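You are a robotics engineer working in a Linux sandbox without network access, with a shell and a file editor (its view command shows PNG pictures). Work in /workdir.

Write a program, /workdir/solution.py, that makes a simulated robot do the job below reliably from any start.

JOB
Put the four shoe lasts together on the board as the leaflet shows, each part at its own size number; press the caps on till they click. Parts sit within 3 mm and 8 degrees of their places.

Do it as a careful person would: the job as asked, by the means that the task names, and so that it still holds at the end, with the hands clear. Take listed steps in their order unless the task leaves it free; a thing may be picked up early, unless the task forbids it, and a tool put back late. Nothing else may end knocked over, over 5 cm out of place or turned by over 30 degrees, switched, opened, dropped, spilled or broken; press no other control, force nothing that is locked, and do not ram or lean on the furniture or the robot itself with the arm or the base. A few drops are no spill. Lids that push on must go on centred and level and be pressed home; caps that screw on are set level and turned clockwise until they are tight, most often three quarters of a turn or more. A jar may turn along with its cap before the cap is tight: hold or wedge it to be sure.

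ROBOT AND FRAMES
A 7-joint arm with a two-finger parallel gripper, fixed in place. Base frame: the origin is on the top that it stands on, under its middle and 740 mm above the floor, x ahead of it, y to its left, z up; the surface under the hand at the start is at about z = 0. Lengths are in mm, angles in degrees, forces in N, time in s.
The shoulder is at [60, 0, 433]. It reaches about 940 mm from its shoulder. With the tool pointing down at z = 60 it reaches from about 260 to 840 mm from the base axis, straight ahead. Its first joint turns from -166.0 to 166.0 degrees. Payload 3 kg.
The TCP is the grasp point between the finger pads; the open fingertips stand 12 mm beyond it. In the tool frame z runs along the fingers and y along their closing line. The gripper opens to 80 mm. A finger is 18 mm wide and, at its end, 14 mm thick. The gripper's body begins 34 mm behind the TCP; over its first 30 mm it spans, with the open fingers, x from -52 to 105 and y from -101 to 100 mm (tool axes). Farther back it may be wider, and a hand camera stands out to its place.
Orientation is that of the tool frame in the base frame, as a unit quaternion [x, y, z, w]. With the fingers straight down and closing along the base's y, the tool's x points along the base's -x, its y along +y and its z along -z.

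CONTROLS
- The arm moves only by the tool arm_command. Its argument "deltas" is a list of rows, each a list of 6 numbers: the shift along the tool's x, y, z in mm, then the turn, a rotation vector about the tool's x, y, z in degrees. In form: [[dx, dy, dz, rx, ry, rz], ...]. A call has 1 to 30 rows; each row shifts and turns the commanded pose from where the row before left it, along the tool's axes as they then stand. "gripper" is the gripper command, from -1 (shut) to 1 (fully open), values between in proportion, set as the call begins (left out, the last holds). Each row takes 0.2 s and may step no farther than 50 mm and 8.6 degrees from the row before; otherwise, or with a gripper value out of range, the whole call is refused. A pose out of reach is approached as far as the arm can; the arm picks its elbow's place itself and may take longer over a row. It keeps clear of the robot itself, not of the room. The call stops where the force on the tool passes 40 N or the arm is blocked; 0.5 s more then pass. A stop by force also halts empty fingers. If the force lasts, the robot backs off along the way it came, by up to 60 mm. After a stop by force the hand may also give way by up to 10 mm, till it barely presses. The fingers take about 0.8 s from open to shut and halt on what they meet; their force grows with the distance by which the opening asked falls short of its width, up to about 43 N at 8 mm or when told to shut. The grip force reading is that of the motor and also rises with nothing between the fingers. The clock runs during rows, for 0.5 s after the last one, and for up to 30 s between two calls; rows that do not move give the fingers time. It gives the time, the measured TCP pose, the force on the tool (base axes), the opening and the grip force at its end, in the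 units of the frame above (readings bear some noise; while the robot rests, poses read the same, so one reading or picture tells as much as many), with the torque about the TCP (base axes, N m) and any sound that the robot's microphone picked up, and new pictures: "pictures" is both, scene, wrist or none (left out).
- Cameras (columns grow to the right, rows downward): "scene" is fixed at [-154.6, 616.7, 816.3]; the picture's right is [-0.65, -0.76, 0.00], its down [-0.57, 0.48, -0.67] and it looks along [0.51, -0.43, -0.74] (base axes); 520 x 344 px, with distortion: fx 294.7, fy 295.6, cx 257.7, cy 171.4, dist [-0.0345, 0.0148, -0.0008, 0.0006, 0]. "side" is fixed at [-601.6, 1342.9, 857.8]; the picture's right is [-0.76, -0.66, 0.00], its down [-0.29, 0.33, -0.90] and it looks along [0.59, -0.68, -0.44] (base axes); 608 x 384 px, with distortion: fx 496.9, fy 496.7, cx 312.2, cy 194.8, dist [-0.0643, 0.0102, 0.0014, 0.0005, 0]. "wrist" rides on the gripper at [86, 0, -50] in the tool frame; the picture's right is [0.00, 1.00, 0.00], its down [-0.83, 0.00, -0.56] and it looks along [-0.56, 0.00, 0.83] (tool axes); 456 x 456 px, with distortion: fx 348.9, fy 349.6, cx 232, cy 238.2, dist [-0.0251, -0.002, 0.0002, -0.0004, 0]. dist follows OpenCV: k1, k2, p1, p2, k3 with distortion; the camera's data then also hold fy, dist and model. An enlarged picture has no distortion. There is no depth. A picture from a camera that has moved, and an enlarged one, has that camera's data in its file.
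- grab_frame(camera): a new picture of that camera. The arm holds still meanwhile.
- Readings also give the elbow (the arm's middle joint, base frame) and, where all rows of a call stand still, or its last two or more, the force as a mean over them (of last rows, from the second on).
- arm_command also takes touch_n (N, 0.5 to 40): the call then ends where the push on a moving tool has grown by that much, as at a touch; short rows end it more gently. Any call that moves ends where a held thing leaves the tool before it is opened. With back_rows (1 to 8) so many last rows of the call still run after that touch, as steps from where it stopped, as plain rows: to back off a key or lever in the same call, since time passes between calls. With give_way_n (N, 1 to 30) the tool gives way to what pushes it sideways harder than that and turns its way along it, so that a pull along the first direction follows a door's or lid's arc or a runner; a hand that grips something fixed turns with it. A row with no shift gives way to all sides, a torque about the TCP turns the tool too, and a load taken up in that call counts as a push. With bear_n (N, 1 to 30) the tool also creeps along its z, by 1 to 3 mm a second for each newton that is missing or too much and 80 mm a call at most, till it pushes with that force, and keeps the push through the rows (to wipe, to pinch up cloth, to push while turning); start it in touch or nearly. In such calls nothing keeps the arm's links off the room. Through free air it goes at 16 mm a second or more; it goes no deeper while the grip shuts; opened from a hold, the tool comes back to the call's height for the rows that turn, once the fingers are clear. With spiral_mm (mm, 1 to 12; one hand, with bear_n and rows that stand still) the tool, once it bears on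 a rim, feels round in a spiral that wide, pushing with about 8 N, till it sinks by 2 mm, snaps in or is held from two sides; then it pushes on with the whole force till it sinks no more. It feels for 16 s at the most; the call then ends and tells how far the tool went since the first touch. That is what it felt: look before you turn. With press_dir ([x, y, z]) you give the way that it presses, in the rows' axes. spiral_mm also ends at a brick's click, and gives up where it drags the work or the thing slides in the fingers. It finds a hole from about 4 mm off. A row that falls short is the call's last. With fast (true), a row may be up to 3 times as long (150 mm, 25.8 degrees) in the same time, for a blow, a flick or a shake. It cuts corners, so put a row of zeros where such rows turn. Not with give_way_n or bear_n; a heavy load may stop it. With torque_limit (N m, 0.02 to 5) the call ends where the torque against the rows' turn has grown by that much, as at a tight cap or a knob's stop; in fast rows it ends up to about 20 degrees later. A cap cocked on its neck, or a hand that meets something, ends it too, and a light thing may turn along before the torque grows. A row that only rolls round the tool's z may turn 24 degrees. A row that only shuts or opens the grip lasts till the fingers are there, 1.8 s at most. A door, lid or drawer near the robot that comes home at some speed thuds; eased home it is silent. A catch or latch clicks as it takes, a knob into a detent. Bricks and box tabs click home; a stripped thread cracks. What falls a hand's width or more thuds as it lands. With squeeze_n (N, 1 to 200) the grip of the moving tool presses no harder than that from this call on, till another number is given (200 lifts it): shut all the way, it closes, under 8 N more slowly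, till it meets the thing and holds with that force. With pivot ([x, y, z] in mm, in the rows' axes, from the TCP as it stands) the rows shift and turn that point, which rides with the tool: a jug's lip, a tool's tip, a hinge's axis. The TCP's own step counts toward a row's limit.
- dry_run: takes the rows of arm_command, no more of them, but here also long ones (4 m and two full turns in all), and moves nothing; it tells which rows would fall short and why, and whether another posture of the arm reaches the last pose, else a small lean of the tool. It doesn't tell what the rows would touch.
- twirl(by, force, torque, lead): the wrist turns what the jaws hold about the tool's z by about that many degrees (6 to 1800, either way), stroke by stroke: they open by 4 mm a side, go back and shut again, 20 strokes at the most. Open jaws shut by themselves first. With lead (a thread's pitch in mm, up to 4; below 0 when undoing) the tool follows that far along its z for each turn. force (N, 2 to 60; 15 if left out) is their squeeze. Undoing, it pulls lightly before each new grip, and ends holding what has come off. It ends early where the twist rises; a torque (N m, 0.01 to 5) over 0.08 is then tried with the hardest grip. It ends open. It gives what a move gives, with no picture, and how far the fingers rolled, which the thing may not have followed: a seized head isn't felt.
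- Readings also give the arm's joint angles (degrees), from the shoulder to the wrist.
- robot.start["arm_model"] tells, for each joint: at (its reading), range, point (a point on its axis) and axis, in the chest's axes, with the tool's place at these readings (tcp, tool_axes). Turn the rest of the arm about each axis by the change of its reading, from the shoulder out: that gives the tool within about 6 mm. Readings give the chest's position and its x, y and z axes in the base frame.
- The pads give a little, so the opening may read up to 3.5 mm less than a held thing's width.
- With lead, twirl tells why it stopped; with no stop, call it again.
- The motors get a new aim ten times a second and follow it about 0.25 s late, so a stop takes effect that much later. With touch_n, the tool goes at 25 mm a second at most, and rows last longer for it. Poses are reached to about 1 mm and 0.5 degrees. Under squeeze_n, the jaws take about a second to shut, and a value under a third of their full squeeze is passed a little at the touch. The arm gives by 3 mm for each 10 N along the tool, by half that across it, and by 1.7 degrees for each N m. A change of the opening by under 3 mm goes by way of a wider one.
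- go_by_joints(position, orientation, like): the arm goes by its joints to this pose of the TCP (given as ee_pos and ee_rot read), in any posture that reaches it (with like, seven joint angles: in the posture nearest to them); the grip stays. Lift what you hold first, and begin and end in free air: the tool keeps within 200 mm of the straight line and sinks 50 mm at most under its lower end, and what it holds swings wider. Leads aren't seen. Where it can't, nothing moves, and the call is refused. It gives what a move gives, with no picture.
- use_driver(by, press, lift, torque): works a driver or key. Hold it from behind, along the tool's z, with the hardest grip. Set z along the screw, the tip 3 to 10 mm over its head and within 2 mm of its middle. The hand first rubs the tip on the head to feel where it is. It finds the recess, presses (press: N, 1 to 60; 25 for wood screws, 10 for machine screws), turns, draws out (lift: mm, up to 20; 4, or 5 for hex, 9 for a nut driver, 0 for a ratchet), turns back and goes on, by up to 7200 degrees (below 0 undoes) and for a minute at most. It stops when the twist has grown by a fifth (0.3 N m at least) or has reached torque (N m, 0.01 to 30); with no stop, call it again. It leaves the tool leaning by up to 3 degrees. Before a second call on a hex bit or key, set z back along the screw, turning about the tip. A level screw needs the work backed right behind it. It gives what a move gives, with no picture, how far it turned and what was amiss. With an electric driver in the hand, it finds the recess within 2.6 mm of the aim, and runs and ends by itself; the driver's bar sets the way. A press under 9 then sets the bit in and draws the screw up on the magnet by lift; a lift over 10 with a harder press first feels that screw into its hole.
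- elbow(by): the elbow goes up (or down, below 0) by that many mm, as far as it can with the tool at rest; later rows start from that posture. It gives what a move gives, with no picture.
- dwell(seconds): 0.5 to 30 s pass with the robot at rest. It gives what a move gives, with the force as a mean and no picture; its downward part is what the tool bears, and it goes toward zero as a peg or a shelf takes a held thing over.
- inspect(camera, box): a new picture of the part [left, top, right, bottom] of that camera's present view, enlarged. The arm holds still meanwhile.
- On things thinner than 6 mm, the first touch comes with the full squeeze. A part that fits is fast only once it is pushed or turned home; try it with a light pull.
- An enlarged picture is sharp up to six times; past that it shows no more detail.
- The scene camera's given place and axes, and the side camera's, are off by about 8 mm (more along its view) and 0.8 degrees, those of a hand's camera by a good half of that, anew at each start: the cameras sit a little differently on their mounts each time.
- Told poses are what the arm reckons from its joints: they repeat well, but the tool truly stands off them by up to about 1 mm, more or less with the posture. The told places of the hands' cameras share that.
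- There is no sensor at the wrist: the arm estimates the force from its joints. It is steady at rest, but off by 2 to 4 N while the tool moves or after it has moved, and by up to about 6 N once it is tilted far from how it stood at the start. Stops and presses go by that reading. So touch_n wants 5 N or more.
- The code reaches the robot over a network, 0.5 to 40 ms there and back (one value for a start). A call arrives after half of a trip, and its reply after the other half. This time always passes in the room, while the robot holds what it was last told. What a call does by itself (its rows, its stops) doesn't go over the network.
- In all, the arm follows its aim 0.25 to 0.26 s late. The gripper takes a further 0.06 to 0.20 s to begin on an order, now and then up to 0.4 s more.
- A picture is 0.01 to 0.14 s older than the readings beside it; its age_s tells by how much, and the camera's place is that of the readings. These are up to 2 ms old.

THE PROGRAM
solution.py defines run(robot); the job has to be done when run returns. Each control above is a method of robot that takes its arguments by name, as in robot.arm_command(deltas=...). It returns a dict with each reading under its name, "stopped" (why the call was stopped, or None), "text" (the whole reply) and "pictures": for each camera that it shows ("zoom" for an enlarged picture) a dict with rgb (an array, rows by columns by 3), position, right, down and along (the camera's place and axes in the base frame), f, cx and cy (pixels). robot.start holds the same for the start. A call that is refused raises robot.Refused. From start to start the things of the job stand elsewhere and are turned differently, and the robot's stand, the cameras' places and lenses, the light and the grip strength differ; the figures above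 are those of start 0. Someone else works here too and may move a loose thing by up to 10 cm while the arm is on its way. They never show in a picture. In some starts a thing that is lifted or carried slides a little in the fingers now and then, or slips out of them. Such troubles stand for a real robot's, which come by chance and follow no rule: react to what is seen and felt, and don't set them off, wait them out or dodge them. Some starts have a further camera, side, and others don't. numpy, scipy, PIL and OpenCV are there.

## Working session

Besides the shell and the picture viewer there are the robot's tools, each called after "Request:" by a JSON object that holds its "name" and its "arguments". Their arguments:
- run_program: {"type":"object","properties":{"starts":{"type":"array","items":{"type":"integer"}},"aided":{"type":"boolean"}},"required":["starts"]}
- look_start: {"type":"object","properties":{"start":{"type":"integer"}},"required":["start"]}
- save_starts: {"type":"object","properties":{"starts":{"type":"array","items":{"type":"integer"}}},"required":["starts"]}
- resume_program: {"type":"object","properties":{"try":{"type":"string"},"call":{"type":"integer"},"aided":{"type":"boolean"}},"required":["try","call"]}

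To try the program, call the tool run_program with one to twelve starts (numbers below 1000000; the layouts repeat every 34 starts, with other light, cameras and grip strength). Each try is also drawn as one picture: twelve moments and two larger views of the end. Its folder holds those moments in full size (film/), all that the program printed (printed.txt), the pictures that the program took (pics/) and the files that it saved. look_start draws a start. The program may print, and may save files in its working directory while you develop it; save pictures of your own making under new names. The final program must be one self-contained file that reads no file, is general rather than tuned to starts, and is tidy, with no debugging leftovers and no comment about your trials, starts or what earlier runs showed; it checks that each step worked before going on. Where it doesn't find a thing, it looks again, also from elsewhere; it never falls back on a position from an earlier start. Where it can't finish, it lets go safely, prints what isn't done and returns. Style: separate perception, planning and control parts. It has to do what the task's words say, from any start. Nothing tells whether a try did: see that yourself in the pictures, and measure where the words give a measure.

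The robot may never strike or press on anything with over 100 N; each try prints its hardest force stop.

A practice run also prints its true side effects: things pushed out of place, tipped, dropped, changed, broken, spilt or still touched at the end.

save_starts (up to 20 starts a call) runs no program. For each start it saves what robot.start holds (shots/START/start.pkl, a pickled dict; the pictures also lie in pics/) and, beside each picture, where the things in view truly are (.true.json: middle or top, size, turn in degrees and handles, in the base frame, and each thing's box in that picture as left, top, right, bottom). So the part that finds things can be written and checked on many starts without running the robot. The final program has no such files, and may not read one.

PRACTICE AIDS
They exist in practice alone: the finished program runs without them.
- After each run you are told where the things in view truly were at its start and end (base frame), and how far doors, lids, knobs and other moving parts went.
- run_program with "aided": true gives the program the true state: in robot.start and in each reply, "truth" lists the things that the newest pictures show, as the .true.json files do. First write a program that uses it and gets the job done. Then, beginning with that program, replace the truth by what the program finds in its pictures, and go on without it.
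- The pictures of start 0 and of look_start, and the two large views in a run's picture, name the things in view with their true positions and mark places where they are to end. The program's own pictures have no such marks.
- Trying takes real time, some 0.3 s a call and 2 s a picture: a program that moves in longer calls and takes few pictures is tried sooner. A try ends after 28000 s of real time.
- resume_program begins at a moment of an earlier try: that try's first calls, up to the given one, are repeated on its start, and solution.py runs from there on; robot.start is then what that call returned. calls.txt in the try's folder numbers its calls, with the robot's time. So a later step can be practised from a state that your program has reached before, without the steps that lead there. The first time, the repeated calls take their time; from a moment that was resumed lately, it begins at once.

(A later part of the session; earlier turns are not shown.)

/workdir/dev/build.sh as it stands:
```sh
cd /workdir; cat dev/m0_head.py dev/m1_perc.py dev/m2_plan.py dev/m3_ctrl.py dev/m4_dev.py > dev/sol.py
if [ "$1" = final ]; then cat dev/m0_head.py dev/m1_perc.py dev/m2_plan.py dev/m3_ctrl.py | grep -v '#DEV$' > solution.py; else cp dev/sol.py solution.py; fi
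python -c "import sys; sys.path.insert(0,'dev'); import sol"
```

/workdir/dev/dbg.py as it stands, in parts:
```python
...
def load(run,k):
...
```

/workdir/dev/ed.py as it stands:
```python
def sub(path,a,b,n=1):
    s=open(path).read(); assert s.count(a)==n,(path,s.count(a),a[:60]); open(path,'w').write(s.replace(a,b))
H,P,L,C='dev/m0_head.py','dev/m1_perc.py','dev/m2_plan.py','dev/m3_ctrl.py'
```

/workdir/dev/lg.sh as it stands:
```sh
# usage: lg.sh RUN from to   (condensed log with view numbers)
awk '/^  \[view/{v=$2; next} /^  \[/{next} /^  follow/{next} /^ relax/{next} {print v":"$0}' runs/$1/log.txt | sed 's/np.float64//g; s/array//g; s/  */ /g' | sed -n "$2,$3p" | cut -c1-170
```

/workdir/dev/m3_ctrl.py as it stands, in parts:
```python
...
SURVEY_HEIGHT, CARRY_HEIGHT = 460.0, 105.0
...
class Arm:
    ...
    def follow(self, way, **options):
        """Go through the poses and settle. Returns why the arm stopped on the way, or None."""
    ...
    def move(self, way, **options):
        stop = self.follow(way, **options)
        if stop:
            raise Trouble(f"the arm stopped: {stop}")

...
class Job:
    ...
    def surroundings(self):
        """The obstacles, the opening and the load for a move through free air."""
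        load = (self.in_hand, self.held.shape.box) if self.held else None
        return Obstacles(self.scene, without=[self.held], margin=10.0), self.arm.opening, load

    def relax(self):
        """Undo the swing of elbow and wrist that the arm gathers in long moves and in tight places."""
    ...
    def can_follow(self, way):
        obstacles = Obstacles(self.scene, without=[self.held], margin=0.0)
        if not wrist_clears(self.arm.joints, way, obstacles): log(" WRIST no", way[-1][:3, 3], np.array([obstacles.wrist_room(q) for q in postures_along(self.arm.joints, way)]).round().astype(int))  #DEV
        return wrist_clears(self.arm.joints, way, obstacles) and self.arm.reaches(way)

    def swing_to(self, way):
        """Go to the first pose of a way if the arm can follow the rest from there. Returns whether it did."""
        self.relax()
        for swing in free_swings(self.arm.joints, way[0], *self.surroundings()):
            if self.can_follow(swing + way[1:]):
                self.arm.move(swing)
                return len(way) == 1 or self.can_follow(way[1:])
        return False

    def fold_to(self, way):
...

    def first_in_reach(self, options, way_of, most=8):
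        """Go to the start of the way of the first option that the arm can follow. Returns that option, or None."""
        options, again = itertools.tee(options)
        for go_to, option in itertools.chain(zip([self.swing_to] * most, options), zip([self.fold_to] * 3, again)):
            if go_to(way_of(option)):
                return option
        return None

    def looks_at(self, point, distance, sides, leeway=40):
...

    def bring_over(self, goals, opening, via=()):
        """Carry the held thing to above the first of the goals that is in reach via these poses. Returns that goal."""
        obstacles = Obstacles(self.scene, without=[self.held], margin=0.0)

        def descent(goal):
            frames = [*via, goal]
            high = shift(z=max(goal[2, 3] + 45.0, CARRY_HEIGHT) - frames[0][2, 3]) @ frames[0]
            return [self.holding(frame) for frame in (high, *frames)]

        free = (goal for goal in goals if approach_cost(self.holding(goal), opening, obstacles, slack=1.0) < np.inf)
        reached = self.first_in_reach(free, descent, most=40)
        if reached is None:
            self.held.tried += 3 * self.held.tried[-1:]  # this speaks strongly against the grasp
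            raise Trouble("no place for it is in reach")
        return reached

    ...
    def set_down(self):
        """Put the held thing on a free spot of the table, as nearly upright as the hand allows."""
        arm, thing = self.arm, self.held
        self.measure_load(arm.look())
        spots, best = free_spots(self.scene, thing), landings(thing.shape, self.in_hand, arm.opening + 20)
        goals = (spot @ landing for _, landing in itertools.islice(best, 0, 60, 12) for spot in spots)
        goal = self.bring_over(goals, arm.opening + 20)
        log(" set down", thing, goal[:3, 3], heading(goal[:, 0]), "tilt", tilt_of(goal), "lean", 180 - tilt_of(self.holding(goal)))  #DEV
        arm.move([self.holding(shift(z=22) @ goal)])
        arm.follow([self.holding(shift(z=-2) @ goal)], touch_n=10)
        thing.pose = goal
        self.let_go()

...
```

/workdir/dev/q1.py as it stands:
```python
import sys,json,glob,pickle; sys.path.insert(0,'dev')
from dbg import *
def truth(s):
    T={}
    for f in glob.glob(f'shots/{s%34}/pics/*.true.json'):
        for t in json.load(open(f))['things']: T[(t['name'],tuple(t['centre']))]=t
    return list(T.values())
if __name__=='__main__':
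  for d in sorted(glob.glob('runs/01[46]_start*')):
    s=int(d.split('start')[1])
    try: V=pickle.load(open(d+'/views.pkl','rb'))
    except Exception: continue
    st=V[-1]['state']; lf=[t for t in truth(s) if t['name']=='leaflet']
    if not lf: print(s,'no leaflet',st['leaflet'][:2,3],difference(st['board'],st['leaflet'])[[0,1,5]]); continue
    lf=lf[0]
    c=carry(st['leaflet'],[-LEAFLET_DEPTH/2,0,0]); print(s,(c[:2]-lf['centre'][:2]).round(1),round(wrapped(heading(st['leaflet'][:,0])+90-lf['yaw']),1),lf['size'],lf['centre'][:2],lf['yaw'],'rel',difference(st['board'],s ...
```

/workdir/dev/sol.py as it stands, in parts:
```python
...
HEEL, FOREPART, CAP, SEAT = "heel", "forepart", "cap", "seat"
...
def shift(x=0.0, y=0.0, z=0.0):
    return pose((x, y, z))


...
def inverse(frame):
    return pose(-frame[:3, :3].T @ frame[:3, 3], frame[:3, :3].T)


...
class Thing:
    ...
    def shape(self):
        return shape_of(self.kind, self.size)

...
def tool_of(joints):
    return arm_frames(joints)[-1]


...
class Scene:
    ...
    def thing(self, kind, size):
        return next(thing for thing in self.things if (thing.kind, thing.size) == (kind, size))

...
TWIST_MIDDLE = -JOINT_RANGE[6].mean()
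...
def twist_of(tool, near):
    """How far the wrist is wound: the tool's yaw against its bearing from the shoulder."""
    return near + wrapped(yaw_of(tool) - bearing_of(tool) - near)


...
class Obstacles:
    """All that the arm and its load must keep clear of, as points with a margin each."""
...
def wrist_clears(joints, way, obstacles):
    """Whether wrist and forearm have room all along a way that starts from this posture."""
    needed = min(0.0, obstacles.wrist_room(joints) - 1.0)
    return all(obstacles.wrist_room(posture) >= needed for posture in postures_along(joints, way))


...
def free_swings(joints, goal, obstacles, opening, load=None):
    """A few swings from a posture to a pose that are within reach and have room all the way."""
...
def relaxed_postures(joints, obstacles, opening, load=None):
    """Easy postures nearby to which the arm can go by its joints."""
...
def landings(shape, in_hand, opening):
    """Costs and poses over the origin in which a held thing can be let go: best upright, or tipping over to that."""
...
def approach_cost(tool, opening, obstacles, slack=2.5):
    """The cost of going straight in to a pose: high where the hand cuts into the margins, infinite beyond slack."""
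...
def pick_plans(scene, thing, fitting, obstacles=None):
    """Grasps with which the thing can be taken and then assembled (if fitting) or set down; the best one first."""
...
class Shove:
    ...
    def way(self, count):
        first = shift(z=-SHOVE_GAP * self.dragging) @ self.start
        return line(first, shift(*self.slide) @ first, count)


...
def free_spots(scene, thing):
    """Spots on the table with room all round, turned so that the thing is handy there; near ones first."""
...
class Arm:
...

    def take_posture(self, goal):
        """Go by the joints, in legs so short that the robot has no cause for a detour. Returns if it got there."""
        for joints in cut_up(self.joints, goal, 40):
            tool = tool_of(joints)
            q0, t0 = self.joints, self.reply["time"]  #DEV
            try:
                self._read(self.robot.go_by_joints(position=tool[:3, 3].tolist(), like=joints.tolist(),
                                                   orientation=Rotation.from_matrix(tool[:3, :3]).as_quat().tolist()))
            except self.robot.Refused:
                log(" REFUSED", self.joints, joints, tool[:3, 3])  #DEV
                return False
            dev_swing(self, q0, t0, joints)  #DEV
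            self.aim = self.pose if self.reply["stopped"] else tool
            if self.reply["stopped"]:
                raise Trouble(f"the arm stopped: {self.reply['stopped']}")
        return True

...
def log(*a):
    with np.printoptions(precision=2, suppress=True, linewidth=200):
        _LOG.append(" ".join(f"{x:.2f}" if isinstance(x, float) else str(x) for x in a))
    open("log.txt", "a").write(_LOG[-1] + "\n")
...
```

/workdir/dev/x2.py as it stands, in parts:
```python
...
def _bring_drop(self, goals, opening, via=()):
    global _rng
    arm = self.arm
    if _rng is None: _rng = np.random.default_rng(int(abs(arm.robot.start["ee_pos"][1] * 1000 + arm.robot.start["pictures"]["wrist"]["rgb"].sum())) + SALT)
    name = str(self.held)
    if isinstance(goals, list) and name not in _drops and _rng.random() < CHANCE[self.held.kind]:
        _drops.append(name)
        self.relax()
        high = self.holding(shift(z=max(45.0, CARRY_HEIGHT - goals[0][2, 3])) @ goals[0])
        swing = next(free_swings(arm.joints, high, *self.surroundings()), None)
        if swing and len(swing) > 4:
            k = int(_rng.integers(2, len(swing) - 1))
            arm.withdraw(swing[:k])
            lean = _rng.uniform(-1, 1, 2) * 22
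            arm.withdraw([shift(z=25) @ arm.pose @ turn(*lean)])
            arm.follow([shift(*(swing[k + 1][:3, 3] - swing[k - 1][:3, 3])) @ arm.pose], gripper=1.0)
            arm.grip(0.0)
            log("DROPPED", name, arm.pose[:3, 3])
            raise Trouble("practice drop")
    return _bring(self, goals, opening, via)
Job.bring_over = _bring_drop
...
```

Request:
{"name": "run_program", "arguments": {"starts": [3430,3428,3409,3418,3413], "aided": true}}

```text
start 3430: the program ran to its end; ended at 523 s after 425 calls; force stops 0; side effects: none; picture: runs/043_start3430/film.png
truly, at the start (base frame, mm): heel block middle [416.0, -180.0, 30.0], turned -64.0 degrees; last forepart middle [157.0, 347.0, 25.0], turned 78.0 degrees; heel block middle [-85.0, 304.0, 32.0], turned -147.0 degrees; last forepart middle [682.0, -138.0, 27.0], turned -102.0 degrees; heel block middle [318.0, -159.0, 33.0], turned -79.0 degrees; last forepart middle [209.0, 471.0, 28.0], turned 104.0 degrees; heel block middle [127.0, 553.0, 35.0], turned 85.0 degrees; last forepart middle [573.0, -6.0, 30.0], turned 168.0 degrees; size cap middle [393.0, -311.0, 6.0], turned -102.0 degrees; size cap middle [548.0, -115.0, 6.0], turned 40.0 degrees
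truly, at the end (base frame, mm): heel block middle [226.0, 252.0, 44.0], turned -45.0 degrees; last forepart middle [178.0, 205.0, 39.0], turned -44.0 degrees; heel block middle [293.0, 189.0, 46.0], turned -46.0 degrees; last forepart middle [240.0, 138.0, 41.0], turned -44.0 degrees; heel block middle [360.0, 126.0, 47.0], turned -45.0 degrees; last forepart middle [304.0, 70.0, 42.0], turned -45.0 degrees; heel block middle [427.0, 63.0, 49.0], turned -45.0 degrees; last forepart middle [366.0, 3.0, 44.0], turned -44.0 degrees; size cap middle [297.0, 193.0, 78.0], turned -49.0 degrees; size cap middle [365.0, 131.0, 81.0], turned 123.0 degrees; size cap middle [432.0, 68.0, 84.0], turned -123.0 degrees; leaflet middle [467.0, 297.0, 133.0], turned -45.0 degrees
heel 27: the arm stopped: the held thing left the tool; the commanded pose is now the measured one
heel 23: the arm stopped: stopped in row 5: the held thing left the tool; the commanded pose is now the measured one
heel 23: the arm stopped: out of reach
All four lasts are together.

start 3428: the program ran to its end; ended at 457 s after 392 calls; force stops 0; side effects: none; picture: runs/043_start3428/film.png
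truly, at the start (base frame, mm): heel block middle [376.0, -107.0, 30.0], turned -141.0 degrees; last forepart middle [-24.0, 398.0, 25.0], turned -137.0 degrees; heel block middle [-44.0, 275.0, 32.0], turned 70.0 degrees; last forepart middle [562.0, 32.0, 27.0], turned -113.0 degrees; heel block middle [252.0, -67.0, 33.0], turned 80.0 degrees; last forepart middle [-98.0, 611.0, 28.0], turned 131.0 degrees; heel block middle [-11.0, 532.0, 35.0], turned 114.0 degrees; last forepart middle [448.0, 122.0, 30.0], turned -25.0 degrees; size cap middle [72.0, 516.0, 6.0], turned 171.0 degrees; size cap middle [571.0, 131.0, 6.0], turned -5.0 degrees; size cap middle [454.0, -182.0, 6.0], turned 74.0 degrees; size cap middle [171.0, 690.0, 6.0], turned 35.0 degrees; leaflet middle [395.0, 439.0, 133.0], turned -46.0 degrees
truly, at the end (base frame, mm): heel block middle [155.0, 393.0, 44.0], turned -44.0 degrees; last forepart middle [109.0, 347.0, 39.0], turned -44.0 degrees; heel block middle [223.0, 330.0, 46.0], turned -43.0 degrees; last forepart middle [171.0, 278.0, 41.0], turned -44.0 degrees; heel block middle [289.0, 267.0, 47.0], turned -45.0 degrees; last forepart middle [233.0, 212.0, 42.0], turned -45.0 degrees; heel block middle [356.0, 204.0, 49.0], turned -45.0 degrees; last forepart middle [296.0, 143.0, 44.0], turned -45.0 degrees; size cap middle [159.0, 397.0, 75.0], turned 148.0 degrees; size cap middle [227.0, 334.0, 78.0], turned -89.0 degrees; size cap middle [294.0, 271.0, 81.0], turned -131.0 degrees; size cap middle [361.0, 209.0, 84.0], turned -101.0 degrees; leaflet middle [395.0, 439.0, 133.0], turned -46.0 degrees
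cap 21: the fingers did not close on it
All four lasts are together.

start 3409: the program ran to its end; ended at 514 s after 460 calls; force stops 0; side effects: none; picture: runs/043_start3409/film.png
truly, at the start (base frame, mm): heel block middle [623.0, -205.0, 30.0], turned 39.0 degrees; last forepart middle [-123.0, 322.0, 25.0], turned -173.0 degrees; heel block middle [-66.0, 529.0, 32.0], turned 61.0 degrees; last forepart middle [710.0, -30.0, 27.0], turned -23.0 degrees; heel block middle [327.0, -135.0, 33.0], turned 97.0 degrees; last forepart middle [152.0, 533.0, 28.0], turned -23.0 degrees; heel block middle [26.0, 355.0, 35.0], turned -86.0 degrees; last forepart middle [552.0, 57.0, 30.0], turned -66.0 degrees; size cap middle [31.0, 544.0, 6.0], turned 157.0 degrees; size cap middle [506.0, -130.0, 6.0], turned -36.0 degrees; size cap middle [518.0, -79.0, 6.0], turned 174.0 degrees; size cap middle [-12.0, 672.0, 6.0], turned -165.0 degrees; leaflet middle [463.0, 384.0, 133.0], turned -44.0 degrees
truly, at the end (base frame, mm): heel block middle [227.0, 323.0, 44.0], turned -46.0 degrees; last forepart middle [179.0, 277.0, 39.0], turned -45.0 degrees; heel block middle [293.0, 259.0, 46.0], turned -45.0 degrees; last forepart middle [241.0, 209.0, 41.0], turned -45.0 degrees; heel block middle [360.0, 196.0, 47.0], turned -45.0 degrees; last forepart middle [303.0, 142.0, 42.0], turned -46.0 degrees; heel block middle [427.0, 132.0, 49.0], turned -45.0 degrees; last forepart middle [366.0, 73.0, 44.0], turned -44.0 degrees; size cap middle [230.0, 326.0, 75.0], turned -32.0 degrees; size cap middle [297.0, 264.0, 78.0], turned -13.0 degrees; size cap middle [365.0, 201.0, 81.0], turned -32.0 degrees; size cap middle [432.0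, 137.0, 84.0], turned 10.0 degrees; leaflet middle [463.0, 384.0, 133.0], turned -44.0 degrees
cap 21: the arm stopped: stopped in row 18: the held thing left the tool; the commanded pose is now the measured one
All four lasts are together.

start 3418: the program ran to its end; ended at 651 s after 532 calls; force stops 0; side effects: none; picture: runs/043_start3418/film.png
truly, at the start (base frame, mm): heel block middle [300.0, -593.0, 30.0], turned 98.0 degrees; last forepart middle [342.0, 276.0, 25.0], turned 26.0 degrees; heel block middle [220.0, 237.0, 32.0], turned 20.0 degrees; last forepart middle [196.0, -339.0, 27.0], turned 69.0 degrees; heel block middle [406.0, -348.0, 33.0], turned -68.0 degrees; last forepart middle [614.0, 253.0, 28.0], turned 78.0 degrees; heel block middle [216.0, 386.0, 35.0], turned 157.0 degrees; last forepart middle [472.0, -446.0, 30.0], turned 111.0 degrees; size cap middle [156.0, 74.0, 6.0], turned -70.0 degrees; size cap middle [299.0, -331.0, 6.0], turned -124.0 degrees; size cap middle [62.0, -359.0, 6.0], turned 58.0 degrees; size cap middle [498.0, 298.0, 6.0], turned -159.0 degrees; leaflet middle [577.0, -95.0, 133.0], turned -89.0 degrees
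truly, at the end (base frame, mm): heel block middle [388.0, 68.0, 44.0], turned -89.0 degrees; last forepart middle [322.0, 68.0, 39.0], turned -89.0 degrees; heel block middle [390.0, -24.0, 46.0], turned -90.0 degrees; last forepart middle [317.0, -23.0, 41.0], turned -90.0 degrees; heel block middle [394.0, -116.0, 47.0], turned -90.0 degrees; last forepart middle [315.0, -114.0, 42.0], turned -90.0 degrees; heel block middle [396.0, -208.0, 49.0], turned -89.0 degrees; last forepart middle [310.0, -208.0, 44.0], turned -90.0 degrees; size cap middle [393.0, 68.0, 75.0], turned 33.0 degrees; size cap middle [396.0, -24.0, 78.0], turned -95.0 degrees; size cap middle [400.0, -116.0, 81.0], turned 37.0 degrees; size cap middle [403.0, -208.0, 84.0], turned -119.0 degrees; leaflet middle [577.0, -95.0, 133.0], turned -89.0 degrees
heel 25: the arm stopped: stopped in row 5: the held thing left the tool; the commanded pose is now the measured one
heel 23: the arm stopped: stopped in row 5: the held thing left the tool; the commanded pose is now the measured one
forepart 21: the arm stopped: stopped in row 7: the held thing left the tool; the commanded pose is now the measured one
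forepart 23: the arm stopped: stopped in row 17: the held thing left the tool; the commanded pose is now the measured one
All four lasts are together.

start 3413: the program ran to its end; ended at 462 s after 414 calls; force stops 0; side effects: none; picture: runs/043_start3413/film.png
truly, at the start (base frame, mm): heel block middle [239.0, -340.0, 30.0], turned -21.0 degrees; last forepart middle [620.0, 320.0, 25.0], turned -83.0 degrees; heel block middle [256.0, 503.0, 32.0], turned 51.0 degrees; last forepart middle [461.0, -368.0, 27.0], turned 93.0 degrees; heel block middle [255.0, -466.0, 33.0], turned -71.0 degrees; last forepart middle [87.0, 415.0, 28.0], turned 129.0 degrees; heel block middle [187.0, 268.0, 35.0], turned 34.0 degrees; last forepart middle [322.0, -258.0, 30.0], turned -88.0 degrees; size cap middle [510.0, 335.0, 6.0], turned -20.0 degrees; size cap middle [327.0, -331.0, 6.0], turned -54.0 degrees; size cap middle [449.0, 408.0, 6.0], turned 43.0 degrees; leaflet middle [578.0, 1.0, 133.0], turned -87.0 degrees
truly, at the end (base frame, mm): heel block middle [388.0, 168.0, 44.0], turned -90.0 degrees; last forepart middle [322.0, 169.0, 39.0], turned -89.0 degrees; heel block middle [390.0, 76.0, 46.0], turned -90.0 degrees; last forepart middle [318.0, 77.0, 41.0], turned -90.0 degrees; heel block middle [394.0, -16.0, 47.0], turned -90.0 degrees; last forepart middle [315.0, -16.0, 42.0], turned -89.0 degrees; heel block middle [396.0, -108.0, 49.0], turned -89.0 degrees; last forepart middle [311.0, -107.0, 44.0], turned -89.0 degrees; size cap middle [393.0, 168.0, 75.0], turned -180.0 degrees; size cap middle [396.0, 76.0, 78.0], turned -114.0 degrees; size cap middle [400.0, -16.0, 81.0], turned -132.0 degrees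; size cap middle [403.0, -108.0, 84.0], turned -17.0 degrees; leaflet middle [578.0, 1.0, 133.0], turned -87.0 degrees
heel 27: the arm stopped: stopped in row 2: the force on the tool changed by as much as was asked; the commanded pose now lies on the row's line, as far along as the tool got
All four lasts are together.
```

```bash
cd /workdir; for s in 3430 3428; do echo == $s; grep "CARRY\|set down\|TROUBLE" runs/043_start$s/log.txt | sed 's/ CARRY //; s/take_posture/joints/; s/\. / /g; s/\.\]/]/g; s/  */ /g' | cut -c1-135 | head -24; done; echo; cat runs/043_*/log.txt | grep CARRY | awk '{z=$7; t=$5+0; b=int(z/50)*50; T[b]+=t; N[b]++; if($11>40){o++}} END{for(b in T) print b, N[b], T[b]; print "off>40:",o}' | sort -n
```

```text
== 3430
joints heel 21 2.7s z 162 mean 139 off -7 from [ 434 -171 131] to [ 436 -170 163] [-36 10 -51] [ -1 0 -50]
follow heel 21 3.6s z 162 mean 145 off -6 from [ 435 -171 162] to [223 248 129] [ -1 0 -50] [23 -7 15]
follow heel 25 2.2s z 136 mean 133 off 2 from [ 313 -160 136] to [356 121 132] [ 4 -14 -34] [ 6 -21 -8]
TROUBLE heel 27: the arm stopped: the held thing left the tool; the commanded pose is now the measured one
follow heel 27 5.2s z 137 mean 135 off 0 from [134 547 138] to [423 58 133] [ 1 -1 -95] [-22 38 -63]
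follow heel 23 2.1s z 105 mean 55 off 3 from [-88 305 25] to [-29 343 106] [ 4 67 2] [-3 52 11]
TROUBLE heel 23: the arm stopped: stopped in row 5: the held thing left the tool; the commanded pose is now the measured one
TROUBLE heel 23: the arm stopped: out of reach
follow heel 23 8.6s z 134 mean 132 off -11 from [-47 330 134] to [290 185 130] [ 30 -42 -179] [-13 39 -33]
follow forepart 21 2.3s z 123 mean 55 off -125 from [149 348 16] to [123 354 123] [-14 61 55] [-48 25 89]
joints forepart 21 3.4s z 152 mean 122 off -119 from [122 354 123] to [118 355 153] [-48 25 89] [ 2 -0 95]
follow forepart 21 8.6s z 152 mean 135 off -101 from [118 355 152] to [202 188 121] [ 2 -0 95] [ 52 -35 -150]
follow forepart 23 5.1s z 126 mean 124 off 20 from [ 690 -140 126] to [228 126 122] [ -8 10 -186] [ 16 -106 -106]
follow forepart 25 8.3s z 128 mean 125 off -11 from [200 468 129] to [291 59 123] [-28 36 36] [ -28 -48 -174]
follow forepart 27 4.6s z 128 mean 126 off -12 from [570 -16 128] to [354 -8 124] [ -21 27 -100] [ 3 -35 -199]
follow cap 21 2.2s z 189 mean 154 off -23 from [-12 353 190] to [230 254 120] [-57 0 100] [ -8 61 -34]
follow cap 23 4.0s z 122 mean 119 off 0 from [ 389 -310 115] to [296 191 123] [-13 23 -50] [ 2 14 -15]
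follow cap 25 3.0s z 125 mean 120 off -58 from [ 545 -112 115] to [364 129 126] [-31 44 -5] [ -7 29 -42]
follow cap 27 4.4s z 128 mean 122 off 0 from [-72 418 115] to [431 66 129] [-4 7 43] [ -7 12 -43]
== 3428
joints heel 21 3.2s z 163 mean 137 off 18 from [ 375 -104 134] to [ 400 -113 163] [-47 68 -16] [-1 2 32]
follow heel 21 4.0s z 163 mean 146 off 18 from [ 401 -113 164] to [155 392 129] [-1 2 32] [ 20 -34 57]
follow heel 25 1.9s z 136 mean 66 off 0 from [255 -68 27] to [254 -69 137] [ 15 -141 -71] [ -20 -98 -116]
joints heel 25 4.5s z 159 mean 145 off 24 from [255 -69 137] to [ 400 -121 160] [ -20 -98 -116] [ 3 -1 -189]
follow heel 25 4.0s z 159 mean 145 off 24 from [ 400 -121 160] to [288 265 132] [ 3 -1 -189] [-8 18 -9]
follow heel 27 4.8s z 138 mean 135 off 11 from [ -6 533 139] to [355 201 133] [ 22 -25 -90] [-10 17 -23]
 set down heel 23 [ 71.89 445.69 0 ] 2.00 tilt 0.00 lean 23.77
follow heel 23 4.6s z 135 mean 132 off -58 from [ 47 444 136] to [221 328 130] [ 20 -24 -73] [-6 11 10]
follow forepart 21 3.2s z 125 mean 123 off -40 from [-20 394 126] to [ 98 336 121] [ 8 -17 -21] [ 19 -48 -107]
follow forepart 23 3.7s z 126 mean 124 off 17 from [568 28 126] to [161 269 122] [ 12 -16 -144] [ 10 -58 -114]
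follow forepart 25 5.7s z 128 mean 125 off 11 from [-104 607 129] to [223 202 123] [-4 6 62] [ -1 -70 -122]
joints forepart 27 4.1s z 162 mean 144 off -43 from [441 104 125] to [448 100 162] [-8 83 59] [-0 1 99]
follow forepart 27 9.4s z 162 mean 143 off -48 from [447 100 163] to [287 134 124] [-0 1 99] [ 32 -159 -51]
TROUBLE cap 21: the fingers did not close on it
follow cap 23 4.1s z 122 mean 118 off 0 from [571 130 116] to [228 334 123] [ -5 8 -122] [-15 37 -10]
follow cap 25 4.8s z 125 mean 121 off 0 from [ 454 -184 116] to [295 271 126] [-30 49 49] [-1 4 1]
follow cap 27 5.2s z 128 mean 119 off 8 from [145 690 113] to [363 209 129] [ 8 -32 -72] [-17 5 -12]

off>40: 
100 51 212.1
150 23 107.7
250 2 9
```

```bash
cd /workdir && grep -H "CARRY" runs/043_*/log.txt | awk '$8>175' | sed 's/runs.043_start//; s/.log.txt: CARRY//; s/take_posture/joints/; s/\. / /g; s/\.\]/]/g; s/  */ /g' | cut -c1-150; echo; grep -v "^  \[\|  follow" runs/043_start3430/log.txt | sed -n '/^take heel 23/,/confirm heel 23/p' | cut -c1-170 | head -40; echo; grep -H " set down" runs/043_*/log.txt | cut -c10-140
```

```text
3413 joints forepart 21 6.1s z 297 mean 246 off 23 from [580 329 111] to [355 192 275] [ -2 124 -94] [ 4 2 25]
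3413 follow forepart 21 2.9s z 275 mean 198 off -95 from [356 192 275] to [309 369 121] [ 4 2 25] [-34 -22 119]
3430 follow cap 21 2.2s z 189 mean 154 off -23 from [-12 353 190] to [230 254 120] [-57 0 100] [ -8 61 -34]

take heel 23 [-101.62  328.61   -0.  ] tilt 0.00 cost 2.00 lean 45.00 t 169.60
 hover [ 0.39  1.96  0.   -0.    0.   -0.38] 0.97 0.92 [ 94.8  30.3  -3.6 140.4  53.3  51.5   9.1]
 at grasp [-0.26 -0.03  0.   -0.   -0.    0.53] 0.97 0.67
 width 60.80 61.33 40.10
 STOP [ 94.  28.  -3. 141.  52.  52.  11.] [-26.5, 341.3, 101.1] [0.2, -1.0, 0.2] 0.00 stopped in row 5: the held thing left the tool; the commanded pose is 
 CARRY follow heel 23 2.1s z 105 mean 55 off 3 from [-88. 305.  25.] to [-29. 343. 106.] [ 4. 67.  2.] [-3. 52. 11.]
TROUBLE heel 23: the arm stopped: stopped in row 5: the held thing left the tool; the commanded pose is now the measured one
search heel 23 [-26.5 341.3   0. ] False [-43.04 328.77  25.  ]
 DRY [105.3 -19.9  -4.8 162.7 -21.5  46.2 -47.1] 5 [  3.56 267.83 213.46] would fall short: row 30 (row 30: the arm would meet the robot's body; short by 3.0 mm and 1.0 d
 DRY [105.3 -19.9  -4.8 162.7 -21.5  46.2 -47.1] 5 [  3.56 267.83 213.46] would fall short: row 30 (row 30: the arm would meet the robot's body; short by 3.0 mm and 1.0 d
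 STOP [  98.   -6.    1.  174.   78.   12. -124.] [60.5, 272.9, 186.5] [0.9, -0.8, 0.1] 80.00 houlder); short by 10.0 mm and 0.0 degrees)
joints allow a turn about 
TROUBLE heel 23: the arm stopped: out of reach
 relax [  98.    -6.3    1.2  173.7   77.5   11.7 -124.5] [ 59.53 272.49 186.66]
 WRIST no [-22.64 363.73 262.86] [10 10 10  3 -8]
 WRIST no [-22.64 363.73 262.86] [10 10 10  3 -8]
 WRIST no [-30.32 407.29 262.86] [ 10  10  10   0 -14 -21 -30]
 WRIST no [-30.32 407.29 262.86] [ 10  10  10   0 -14 -21 -30]
 WRIST no [-52.43 445.6  262.86] [10 10 10 10 10 10 10  8  1 -5]
 WRIST no [-52.43 445.6  262.86] [10 10 10 10 10 10 10  8  1 -5]
search heel 23 [-150.    363.73    0.  ] False [-42.52 328.54  25.  ]
 WRIST no [ 30.71 351.4  213.46] [ 10  10  10  10  10  10   9   0 -17 -22 -23 -20 -16  -8  -2   4   4]
 WRIST no [ 30.71 351.4  213.46] [ 10  10  10  10  10  10   9   0 -17 -22 -23 -20 -16  -8  -2   4   4]
 relax [ 73.4  -6.1  21.4 161.4  54.9  40.3  39.5] [-14.7  332.15 226.49]
 identify heel 23 [0.92 0.44 0.44 0.36 0.37] 1.86 [-65.97 344.83  -0.87]
 fold [  93.8    4.3    9.5  153.2   -1.7   22.6 -162.5] [  56.94    3.78   47.3   165.68  -13.39   12.07 -200.  ] [-45.18 325.4   38.9 ]
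take heel 23 [-66.58 345.16  -0.  ] tilt 0.00 cost 0.70 lean 0.00 t 233.90
 hover [-0.05 -1.04 -0.   -0.    0.   -0.09] 0.98 0.81 [  72.1   15.3   23.8  160.6  -49.3    8.1 -173.2]
 at grasp [ 0.9  -0.21 -0.    0.    0.    0.27] 0.90 0.75
 width 36.50 38.62 39.80
 CARRY follow heel 23 8.6s z 134 mean 132 off -11 from [-47. 330. 134.] to [290. 185. 130.] [  30.  -42. -179.] [-13.  39. -33.]
 in hand [-0.59 -0.39 -1.06 -0.1   0.85 -0.18] 0.99 0.29 36.50
 in hand [ 0.06 -0.12  0.11 -0.02 -0.1  -0.07] 0.99 0.49 36.50
 board [-0.53 -0.99  0.    0.    0.    0.05] [ 28.9  28.9  22.6 159.3  63.2 -12.2 -58.6]
 in hand [ 0.02 -0.04  0.   -0.03  0.16 -0.03] 0.97 0.57 36.50
 seated [ 0.16  0.64 -0.2  -0.01  0.23 -0.15] [2.5, 1.3, 0.0]
 down [ 0.02 -0.18 -0.42  0.06  0.2  -0.13] [1.3, -0.1, 1.9]
 confirm heel 23 True [-0.04 -1.05 -0.    0.    0.   -0.03] 1.03

start3409/log.txt: set down forepart 21 [-61.58 369.83   0.12] 107.99 tilt 3.73 lean 15.00
start3413/log.txt: set down heel 27 [310.39 369.28   0.  ] -30.00 tilt 0.00 lean 0.79
start3413/log.txt: set down forepart 21 [334.96 350.71   1.07] 146.00 tilt 2.51 lean 30.95
start3418/log.txt: set down heel 23 [242.77 379.14   0.  ] -22.00 tilt 0.00 lean 9.92
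start3418/log.txt: set down cap 21 [420.01 261.56   0.  ] 126.00 tilt 0.00 lean 40.69
start3428/log.txt: set down heel 23 [ 71.89 445.69   0.  ] 2.00 tilt 0.00 lean 23.77
```

```bash
cd /workdir && grep -n -A12 "^def load" dev/q1.py; cat > dev/p20.py <<'EOF'
import sys; sys.path.insert(0,'dev')
from lay import *
import sol
sol.log=lambda *a:None
def case(run,name):
    L=open(f'runs/{run}/log.txt').read().split('\n'); i=next(i for i,l in enumerate(L) if l.startswith('take '+name))
    k=int(next(l for l in L[i:] if '[view' in l).split()[1]); return load(run,k)[1]
sc=case('043_start3430','heel 23'); th=sc.thing(HEEL,23); g=next(pick_plans(sc,th,False)); in_hand=inverse(g.tool)
q=np.array([94,28,-3,141,52,52,11.]); ob=Obstacles(sc,without=[th],margin=10.); ld=(in_hand,th.shape.box); op=61.
print('tool',tool_of(q)[:3,3].round(),'twist',twist_of(tool_of(q),-q[4]-q[6]))
R=list(relaxed_postures(q,ob,op,ld)); print([(tool_of(r)[:3,3].round(),r.round()) for r in R])
spots,best=free_spots(sc,th),landings(th.shape,in_hand,op+20); land=next(best)[1]; ob0=Obstacles(sc,without=[th],margin=0.)
for spot in spots[:14]:
    goal=spot@land; tool=shift(z=max(goal[2,3]+45,105)-goal[2,3])@goal@inverse(in_hand)
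    if approach_cost(goal@inverse(in_hand),op+20,ob0,slack=1.)==np.inf: print(goal[:2,3].round(),'no'); continue
    out=[]
    for q0 in (q,R[0]):
        out.append([(len(w),int(max(t[2,3] for t in w)),bool(wrist_clears(q0,w,ob0))) for w in free_swings(q0,tool,ob,op,ld)])
    print(goal[:2,3].round(),'twist',round(twist_of(tool,TWIST_MIDDLE)),'direct',out[0],'relaxed',out[1])
EOF
export OMP_NUM_THREADS=1 OPENBLAS_NUM_THREADS=1; python dev/p20.py
```

```text
tool [-26. 345. 104.] twist -71.82822852449988
[(array([-27., 349., 170.]), array([105.,   6.,  -1., 163.,   0.,  11.,  72.])), (array([-29., 359., 190.]), array([107.,   3.,  -2., 161.,   0.,  16.,  72.])), (array([-27., 349., 280.]), array([103., -17.,   1., 163.,   0.,  34.,  72.])), (array([-32., 369., 420.]), array([103., -29.,   1., 149.,   0.,  60.,  72.]))]
[ 71. 471.] no
[ 62. 490.] twist 225 direct [(10, 125, True), (10, 125, True)] relaxed [(16, 230, False), (16, 230, False)]
[ 64. 451.] twist 135 direct [] relaxed []
[ 43. 497.] twist -90 direct [(4, 125, True), (4, 125, True)] relaxed [(12, 230, False), (12, 230, False)]
[ 45. 442.] twist 90 direct [(19, 125, True), (19, 125, True)] relaxed [(25, 230, False), (25, 230, False)]
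[ 25. 450.] twist 45 direct [(14, 125, True), (14, 125, True)] relaxed [(20, 230, False), (20, 230, False)]
[ 16. 469.] twist 0 direct [(8, 125, True), (8, 125, True)] relaxed [(15, 230, False), (15, 230, False)]
[-67. 322.] no
[-82. 336.] no
[-65. 301.] no
[-103.  335.] twist -90 direct [(2, 125, True), (2, 125, True)] relaxed [(18, 390, True), (18, 390, True)]
[-79. 285.] no
[-100.  284.] no
[-116.  298.] twist 1 direct [(11, 125, False), (11, 125, False)] relaxed []
```

```bash
cd /workdir && python - <<'EOF'
import sys; sys.path.insert(0,'dev')
from ed import *
sub(C,'''    def swing_to(self, way):
        """Go to the first pose of a way if the arm can follow the rest from there. Returns whether it did."""
        self.relax()
        for swing in free_swings(self.arm.joints, way[0], *self.surroundings()):
            if self.can_follow(swing + way[1:]):
                self.arm.move(swing)
                return len(way) == 1 or self.can_follow(way[1:])
        return False
''','''    def glide_to(self, way, ceiling=2 * CARRY_HEIGHT):
        """Go low to the first pose of a way if the arm can follow the rest from there. Returns whether it did."""
        for swing in free_swings(self.arm.joints, way[0], *self.surroundings()):
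            if max(tool[2, 3] for tool in swing) < ceiling and self.can_follow(swing + way[1:]):
                self.arm.move(swing)
                return len(way) == 1 or self.can_follow(way[1:])
        return False

    def swing_to(self, way):
        """The same from an easy posture, and as high as need be."""
        self.relax()
        return self.glide_to(way, np.inf)
''')
sub(C,'''    def first_in_reach(self, options, way_of, most=8):
        """Go to the start of the way of the first option that the arm can follow. Returns that option, or None."""
        options, again = itertools.tee(options)
        for go_to, option in itertools.chain(zip([self.swing_to] * most, options), zip([self.fold_to] * 3, again)):
            if go_to(way_of(option)):
                return option
        return None
''','''    def first_in_reach(self, options, way_of, by_glide=0, by_swing=8):
        """Go to the start of the way of the first option that the arm can follow. Returns that option, or None."""
        means = ((self.glide_to, by_glide), (self.swing_to, by_swing), (self.fold_to, 3))
        for (go_to, most), each in zip(means, itertools.tee(options, len(means))):
            for option in itertools.islice(each, most):
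                if go_to(way_of(option)):
                    return option
        return None
''')
sub(C,"    def bring_over(self, goals, opening, via=()):","    def bring_over(self, goals, opening, via=(), by_glide=0):")
sub(C,"self.first_in_reach(free, descent, most=40)","self.first_in_reach(free, descent, by_glide, by_swing=40)")
sub(C,"goal = self.bring_over(goals, arm.opening + 20)","goal = self.bring_over(goals, arm.opening + 20, by_glide=12)")
s=open('dev/x2.py').read().replace("goals, opening, via=()):","goals, opening, via=(), by_glide=0):").replace("goals, opening, via)","goals, opening, via, by_glide)"); open('dev/x2.py','w').write(s)
EOF
grep -n "most=" dev/m3_ctrl.py; sh dev/build.sh
```

```text
(no output)
```

Request:
{"name": "run_program", "arguments": {"starts": [3430,3413,3422,3407,3412,3410], "aided": true}}

```text
start 3430: the program ran to its end; ended at 569 s after 477 calls; force stops 1, the hardest at 40 N; side effects: none; picture: runs/044_start3430/film.png
truly, at the start (base frame, mm): heel block middle [416.0, -180.0, 30.0], turned -64.0 degrees; last forepart middle [157.0, 347.0, 25.0], turned 78.0 degrees; heel block middle [-85.0, 304.0, 32.0], turned -147.0 degrees; last forepart middle [682.0, -138.0, 27.0], turned -102.0 degrees; heel block middle [318.0, -159.0, 33.0], turned -79.0 degrees; last forepart middle [209.0, 471.0, 28.0], turned 104.0 degrees; heel block middle [127.0, 553.0, 35.0], turned 85.0 degrees; last forepart middle [573.0, -6.0, 30.0], turned 168.0 degrees; size cap middle [393.0, -311.0, 6.0], turned -102.0 degrees; size cap middle [548.0, -115.0, 6.0], turned 40.0 degrees
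truly, at the end (base frame, mm): heel block middle [226.0, 252.0, 44.0], turned -45.0 degrees; last forepart middle [178.0, 206.0, 39.0], turned -45.0 degrees; heel block middle [294.0, 189.0, 46.0], turned -44.0 degrees; last forepart middle [242.0, 137.0, 41.0], turned -44.0 degrees; heel block middle [360.0, 126.0, 47.0], turned -45.0 degrees; last forepart middle [304.0, 71.0, 42.0], turned -45.0 degrees; heel block middle [427.0, 62.0, 49.0], turned -45.0 degrees; last forepart middle [366.0, 2.0, 44.0], turned -45.0 degrees; size cap middle [298.0, 193.0, 78.0], turned 53.0 degrees; size cap middle [365.0, 131.0, 81.0], turned -87.0 degrees; size cap middle [432.0, 67.0, 84.0], turned 28.0 degrees; leaflet middle [467.0, 297.0, 133.0], turned -45.0 degrees
heel 21: the arm stopped: the held thing left the tool; the commanded pose is now the measured one
forepart 25: the arm stopped: out of reach
All four lasts are together.

start 3413: the program ran to its end; ended at 514 s after 460 calls; force stops 0; side effects: none; picture: runs/044_start3413/film.png
truly, at the start (base frame, mm): heel block middle [239.0, -340.0, 30.0], turned -21.0 degrees; last forepart middle [620.0, 320.0, 25.0], turned -83.0 degrees; heel block middle [256.0, 503.0, 32.0], turned 51.0 degrees; last forepart middle [461.0, -368.0, 27.0], turned 93.0 degrees; heel block middle [255.0, -466.0, 33.0], turned -71.0 degrees; last forepart middle [87.0, 415.0, 28.0], turned 129.0 degrees; heel block middle [187.0, 268.0, 35.0], turned 34.0 degrees; last forepart middle [322.0, -258.0, 30.0], turned -88.0 degrees; size cap middle [510.0, 335.0, 6.0], turned -20.0 degrees; size cap middle [327.0, -331.0, 6.0], turned -54.0 degrees; size cap middle [449.0, 408.0, 6.0], turned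 43.0 degrees; leaflet middle [578.0, 1.0, 133.0], turned -87.0 degrees
truly, at the end (base frame, mm): heel block middle [388.0, 168.0, 44.0], turned -89.0 degrees; last forepart middle [322.0, 168.0, 39.0], turned -88.0 degrees; heel block middle [390.0, 76.0, 46.0], turned -90.0 degrees; last forepart middle [318.0, 77.0, 41.0], turned -89.0 degrees; heel block middle [393.0, -16.0, 47.0], turned -89.0 degrees; last forepart middle [315.0, -15.0, 42.0], turned -90.0 degrees; heel block middle [396.0, -108.0, 49.0], turned -89.0 degrees; last forepart middle [310.0, -107.0, 44.0], turned -89.0 degrees; size cap middle [393.0, 168.0, 75.0], turned -180.0 degrees; size cap middle [396.0, 76.0, 78.0], turned -114.0 degrees; size cap middle [400.0, -16.0, 81.0], turned 17.0 degrees; size cap middle [403.0, -108.0, 84.0], turned 124.0 degrees; leaflet middle [578.0, 1.0, 133.0], turned -87.0 degrees
cap 27: it does not click
All four lasts are together.

start 3422: the program ran to its end; ended at 493 s after 421 calls; force stops 0; side effects: none; picture: runs/044_start3422/film.png
truly, at the start (base frame, mm): heel block middle [205.0, -243.0, 30.0], turned 45.0 degrees; last forepart middle [293.0, 314.0, 25.0], turned 159.0 degrees; heel block middle [440.0, 425.0, 32.0], turned -29.0 degrees; last forepart middle [621.0, -317.0, 27.0], turned 22.0 degrees; heel block middle [440.0, -489.0, 33.0], turned -4.0 degrees; last forepart middle [208.0, 507.0, 28.0], turned 159.0 degrees; heel block middle [104.0, 405.0, 35.0], turned 50.0 degrees; last forepart middle [378.0, -230.0, 30.0], turned -89.0 degrees; size cap middle [177.0, 250.0, 6.0], turned 37.0 degrees; size cap middle [527.0, -219.0, 6.0], turned -71.0 degrees; size cap middle [521.0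, -259.0, 6.0], turned 174.0 degrees; size cap middle [531.0, 506.0, 6.0], turned -56.0 degrees; leaflet middle [568.0, 61.0, 133.0], turned -88.0 degrees
truly, at the end (base frame, mm): heel block middle [388.0, 168.0, 44.0], turned -90.0 degrees; last forepart middle [321.0, 170.0, 39.0], turned -91.0 degrees; heel block middle [391.0, 76.0, 46.0], turned -90.0 degrees; last forepart middle [318.0, 78.0, 41.0], turned -90.0 degrees; heel block middle [393.0, -16.0, 47.0], turned -90.0 degrees; last forepart middle [314.0, -14.0, 42.0], turned -91.0 degrees; heel block middle [396.0, -108.0, 49.0], turned -90.0 degrees; last forepart middle [310.0, -107.0, 44.0], turned -90.0 degrees; size cap middle [393.0, 168.0, 75.0], turned -153.0 degrees; size cap middle [397.0, 76.0, 78.0], turned -168.0 degrees; size cap middle [400.0, -16.0, 81.0], turned 104.0 degrees; size cap middle [403.0, -108.0, 84.0], turned 174.0 degrees; leaflet middle [568.0, 61.0, 133.0], turned -88.0 degrees
forepart 25: it is not between the fingers
forepart 27: the arm stopped: stopped in row 5: the held thing left the tool; the commanded pose is now the measured one
All four lasts are together.

start 3407: the program ran to its end; ended at 530 s after 445 calls; force stops 0; side effects: none; picture: runs/044_start3407/film.png
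truly, at the start (base frame, mm): heel block middle [172.0, -301.0, 30.0], turned -120.0 degrees; last forepart middle [262.0, 331.0, 25.0], turned 152.0 degrees; heel block middle [579.0, 245.0, 32.0], turned -41.0 degrees; last forepart middle [468.0, -337.0, 27.0], turned 142.0 degrees; heel block middle [367.0, -451.0, 33.0], turned 102.0 degrees; last forepart middle [372.0, 463.0, 28.0], turned -105.0 degrees; heel block middle [128.0, 282.0, 35.0], turned 121.0 degrees; last forepart middle [403.0, -215.0, 30.0], turned -82.0 degrees; size cap middle [98.0, 363.0, 6.0], turned 31.0 degrees; size cap middle [268.0, -233.0, 6.0], turned -114.0 degrees; size cap middle [159.0, 117.0, 6.0], turned 39.0 degrees; leaflet middle [587.0, -47.0, 133.0], turned -92.0 degrees
truly, at the end (base frame, mm): heel block middle [388.0, 168.0, 44.0], turned -90.0 degrees; last forepart middle [323.0, 170.0, 39.0], turned -90.0 degrees; heel block middle [391.0, 76.0, 46.0], turned -90.0 degrees; last forepart middle [318.0, 77.0, 41.0], turned -90.0 degrees; heel block middle [393.0, -16.0, 47.0], turned -90.0 degrees; last forepart middle [314.0, -15.0, 42.0], turned -90.0 degrees; heel block middle [396.0, -108.0, 49.0], turned -90.0 degrees; last forepart middle [310.0, -107.0, 44.0], turned -90.0 degrees; size cap middle [394.0, 168.0, 75.0], turned 130.0 degrees; size cap middle [397.0, 76.0, 78.0], turned -44.0 degrees; size cap middle [400.0, -16.0, 81.0], turned 140.0 degrees; size cap middle [403.0, -108.0, 84.0], turned 55.0 degrees; leaflet middle [587.0, -47.0, 133.0], turned -92.0 degrees
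All four lasts are together.

start 3412: the program ran to its end; ended at 676 s after 544 calls; force stops 2, the hardest at 40 N; side effects: none; picture: runs/044_start3412/film.png
truly, at the start (base frame, mm): heel block middle [241.0, -464.0, 30.0], turned -99.0 degrees; last forepart middle [541.0, 407.0, 25.0], turned -154.0 degrees; heel block middle [196.0, 334.0, 32.0], turned -103.0 degrees; last forepart middle [311.0, -315.0, 27.0], turned -136.0 degrees; heel block middle [101.0, -288.0, 33.0], turned 90.0 degrees; last forepart middle [260.0, 460.0, 28.0], turned -175.0 degrees; heel block middle [66.0, 423.0, 35.0], turned 147.0 degrees; last forepart middle [371.0, -143.0, 30.0], turned -84.0 degrees; size cap middle [-13.0, 462.0, 6.0], turned -120.0 degrees; size cap middle [486.0, -226.0, 6.0], turned -4.0 degrees; size cap middle [159.0, -143.0, 6.0], turned 117.0 degrees; size cap middle [409.0, 282.0, 6.0], turned 38.0 degrees; leaflet middle [551.0, 50.0, 133.0], turned -89.0 degrees
truly, at the end (base frame, mm): heel block middle [338.0, 218.0, 44.0], turned -89.0 degrees; last forepart middle [272.0, 219.0, 39.0], turned -89.0 degrees; heel block middle [341.0, 126.0, 46.0], turned -89.0 degrees; last forepart middle [269.0, 125.0, 41.0], turned -88.0 degrees; heel block middle [343.0, 34.0, 47.0], turned -90.0 degrees; last forepart middle [264.0, 35.0, 42.0], turned -90.0 degrees; heel block middle [347.0, -58.0, 49.0], turned -90.0 degrees; last forepart middle [261.0, -57.0, 44.0], turned -89.0 degrees; size cap middle [343.0, 218.0, 75.0], turned -49.0 degrees; size cap middle [347.0, 126.0, 78.0], turned -45.0 degrees; size cap middle [350.0, 34.0, 81.0], turned -110.0 degrees; size cap middle [354.0, -58.0, 84.0],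 turned 28.0 degrees; leaflet middle [551.0, 50.0, 133.0], turned -89.0 degrees
heel 25: it is not between the fingers
heel 27: the arm stopped: stopped in row 30: the held thing left the tool; the commanded pose is now the measured one
All four lasts are together.

start 3410: the program ran to its end; ended at 438 s after 384 calls; force stops 0; side effects: none; picture: runs/044_start3410/film.png
truly, at the start (base frame, mm): heel block middle [374.0, -344.0, 30.0], turned 124.0 degrees; last forepart middle [425.0, 453.0, 25.0], turned -149.0 degrees; heel block middle [318.0, 540.0, 32.0], turned -22.0 degrees; last forepart middle [420.0, -225.0, 27.0], turned -77.0 degrees; heel block middle [275.0, -238.0, 33.0], turned 11.0 degrees; last forepart middle [601.0, 525.0, 28.0], turned 147.0 degrees; heel block middle [233.0, 472.0, 35.0], turned -3.0 degrees; last forepart middle [379.0, -113.0, 30.0], turned -84.0 degrees; size cap middle [179.0, 593.0, 6.0], turned -176.0 degrees; size cap middle [256.0, -314.0, 6.0], turned -40.0 degrees; size cap middle [98.0, -212.0, 6.0], turned 140.0 degrees; size cap middle [547.0, 383.0, 6.0], turned 103.0 degrees; leaflet middle [576.0, 60.0, 133.0], turned -92.0 degrees
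truly, at the end (base frame, mm): heel block middle [388.0, 268.0, 44.0], turned -91.0 degrees; last forepart middle [322.0, 269.0, 39.0], turned -90.0 degrees; heel block middle [390.0, 176.0, 46.0], turned -90.0 degrees; last forepart middle [318.0, 177.0, 41.0], turned -90.0 degrees; heel block middle [394.0, 84.0, 47.0], turned -91.0 degrees; last forepart middle [314.0, 86.0, 42.0], turned -90.0 degrees; heel block middle [396.0, -8.0, 49.0], turned -90.0 degrees; last forepart middle [310.0, -6.0, 44.0], turned -90.0 degrees; size cap middle [393.0, 268.0, 75.0], turned 54.0 degrees; size cap middle [396.0, 176.0, 78.0], turned 102.0 degrees; size cap middle [400.0, 84.0, 81.0], turned 29.0 degrees; size cap middle [403.0, -8.0, 84.0], turned 43.0 degrees; leaflet middle [576.0, 60.0, 133.0], turned -92.0 degrees
All four lasts are together.
```

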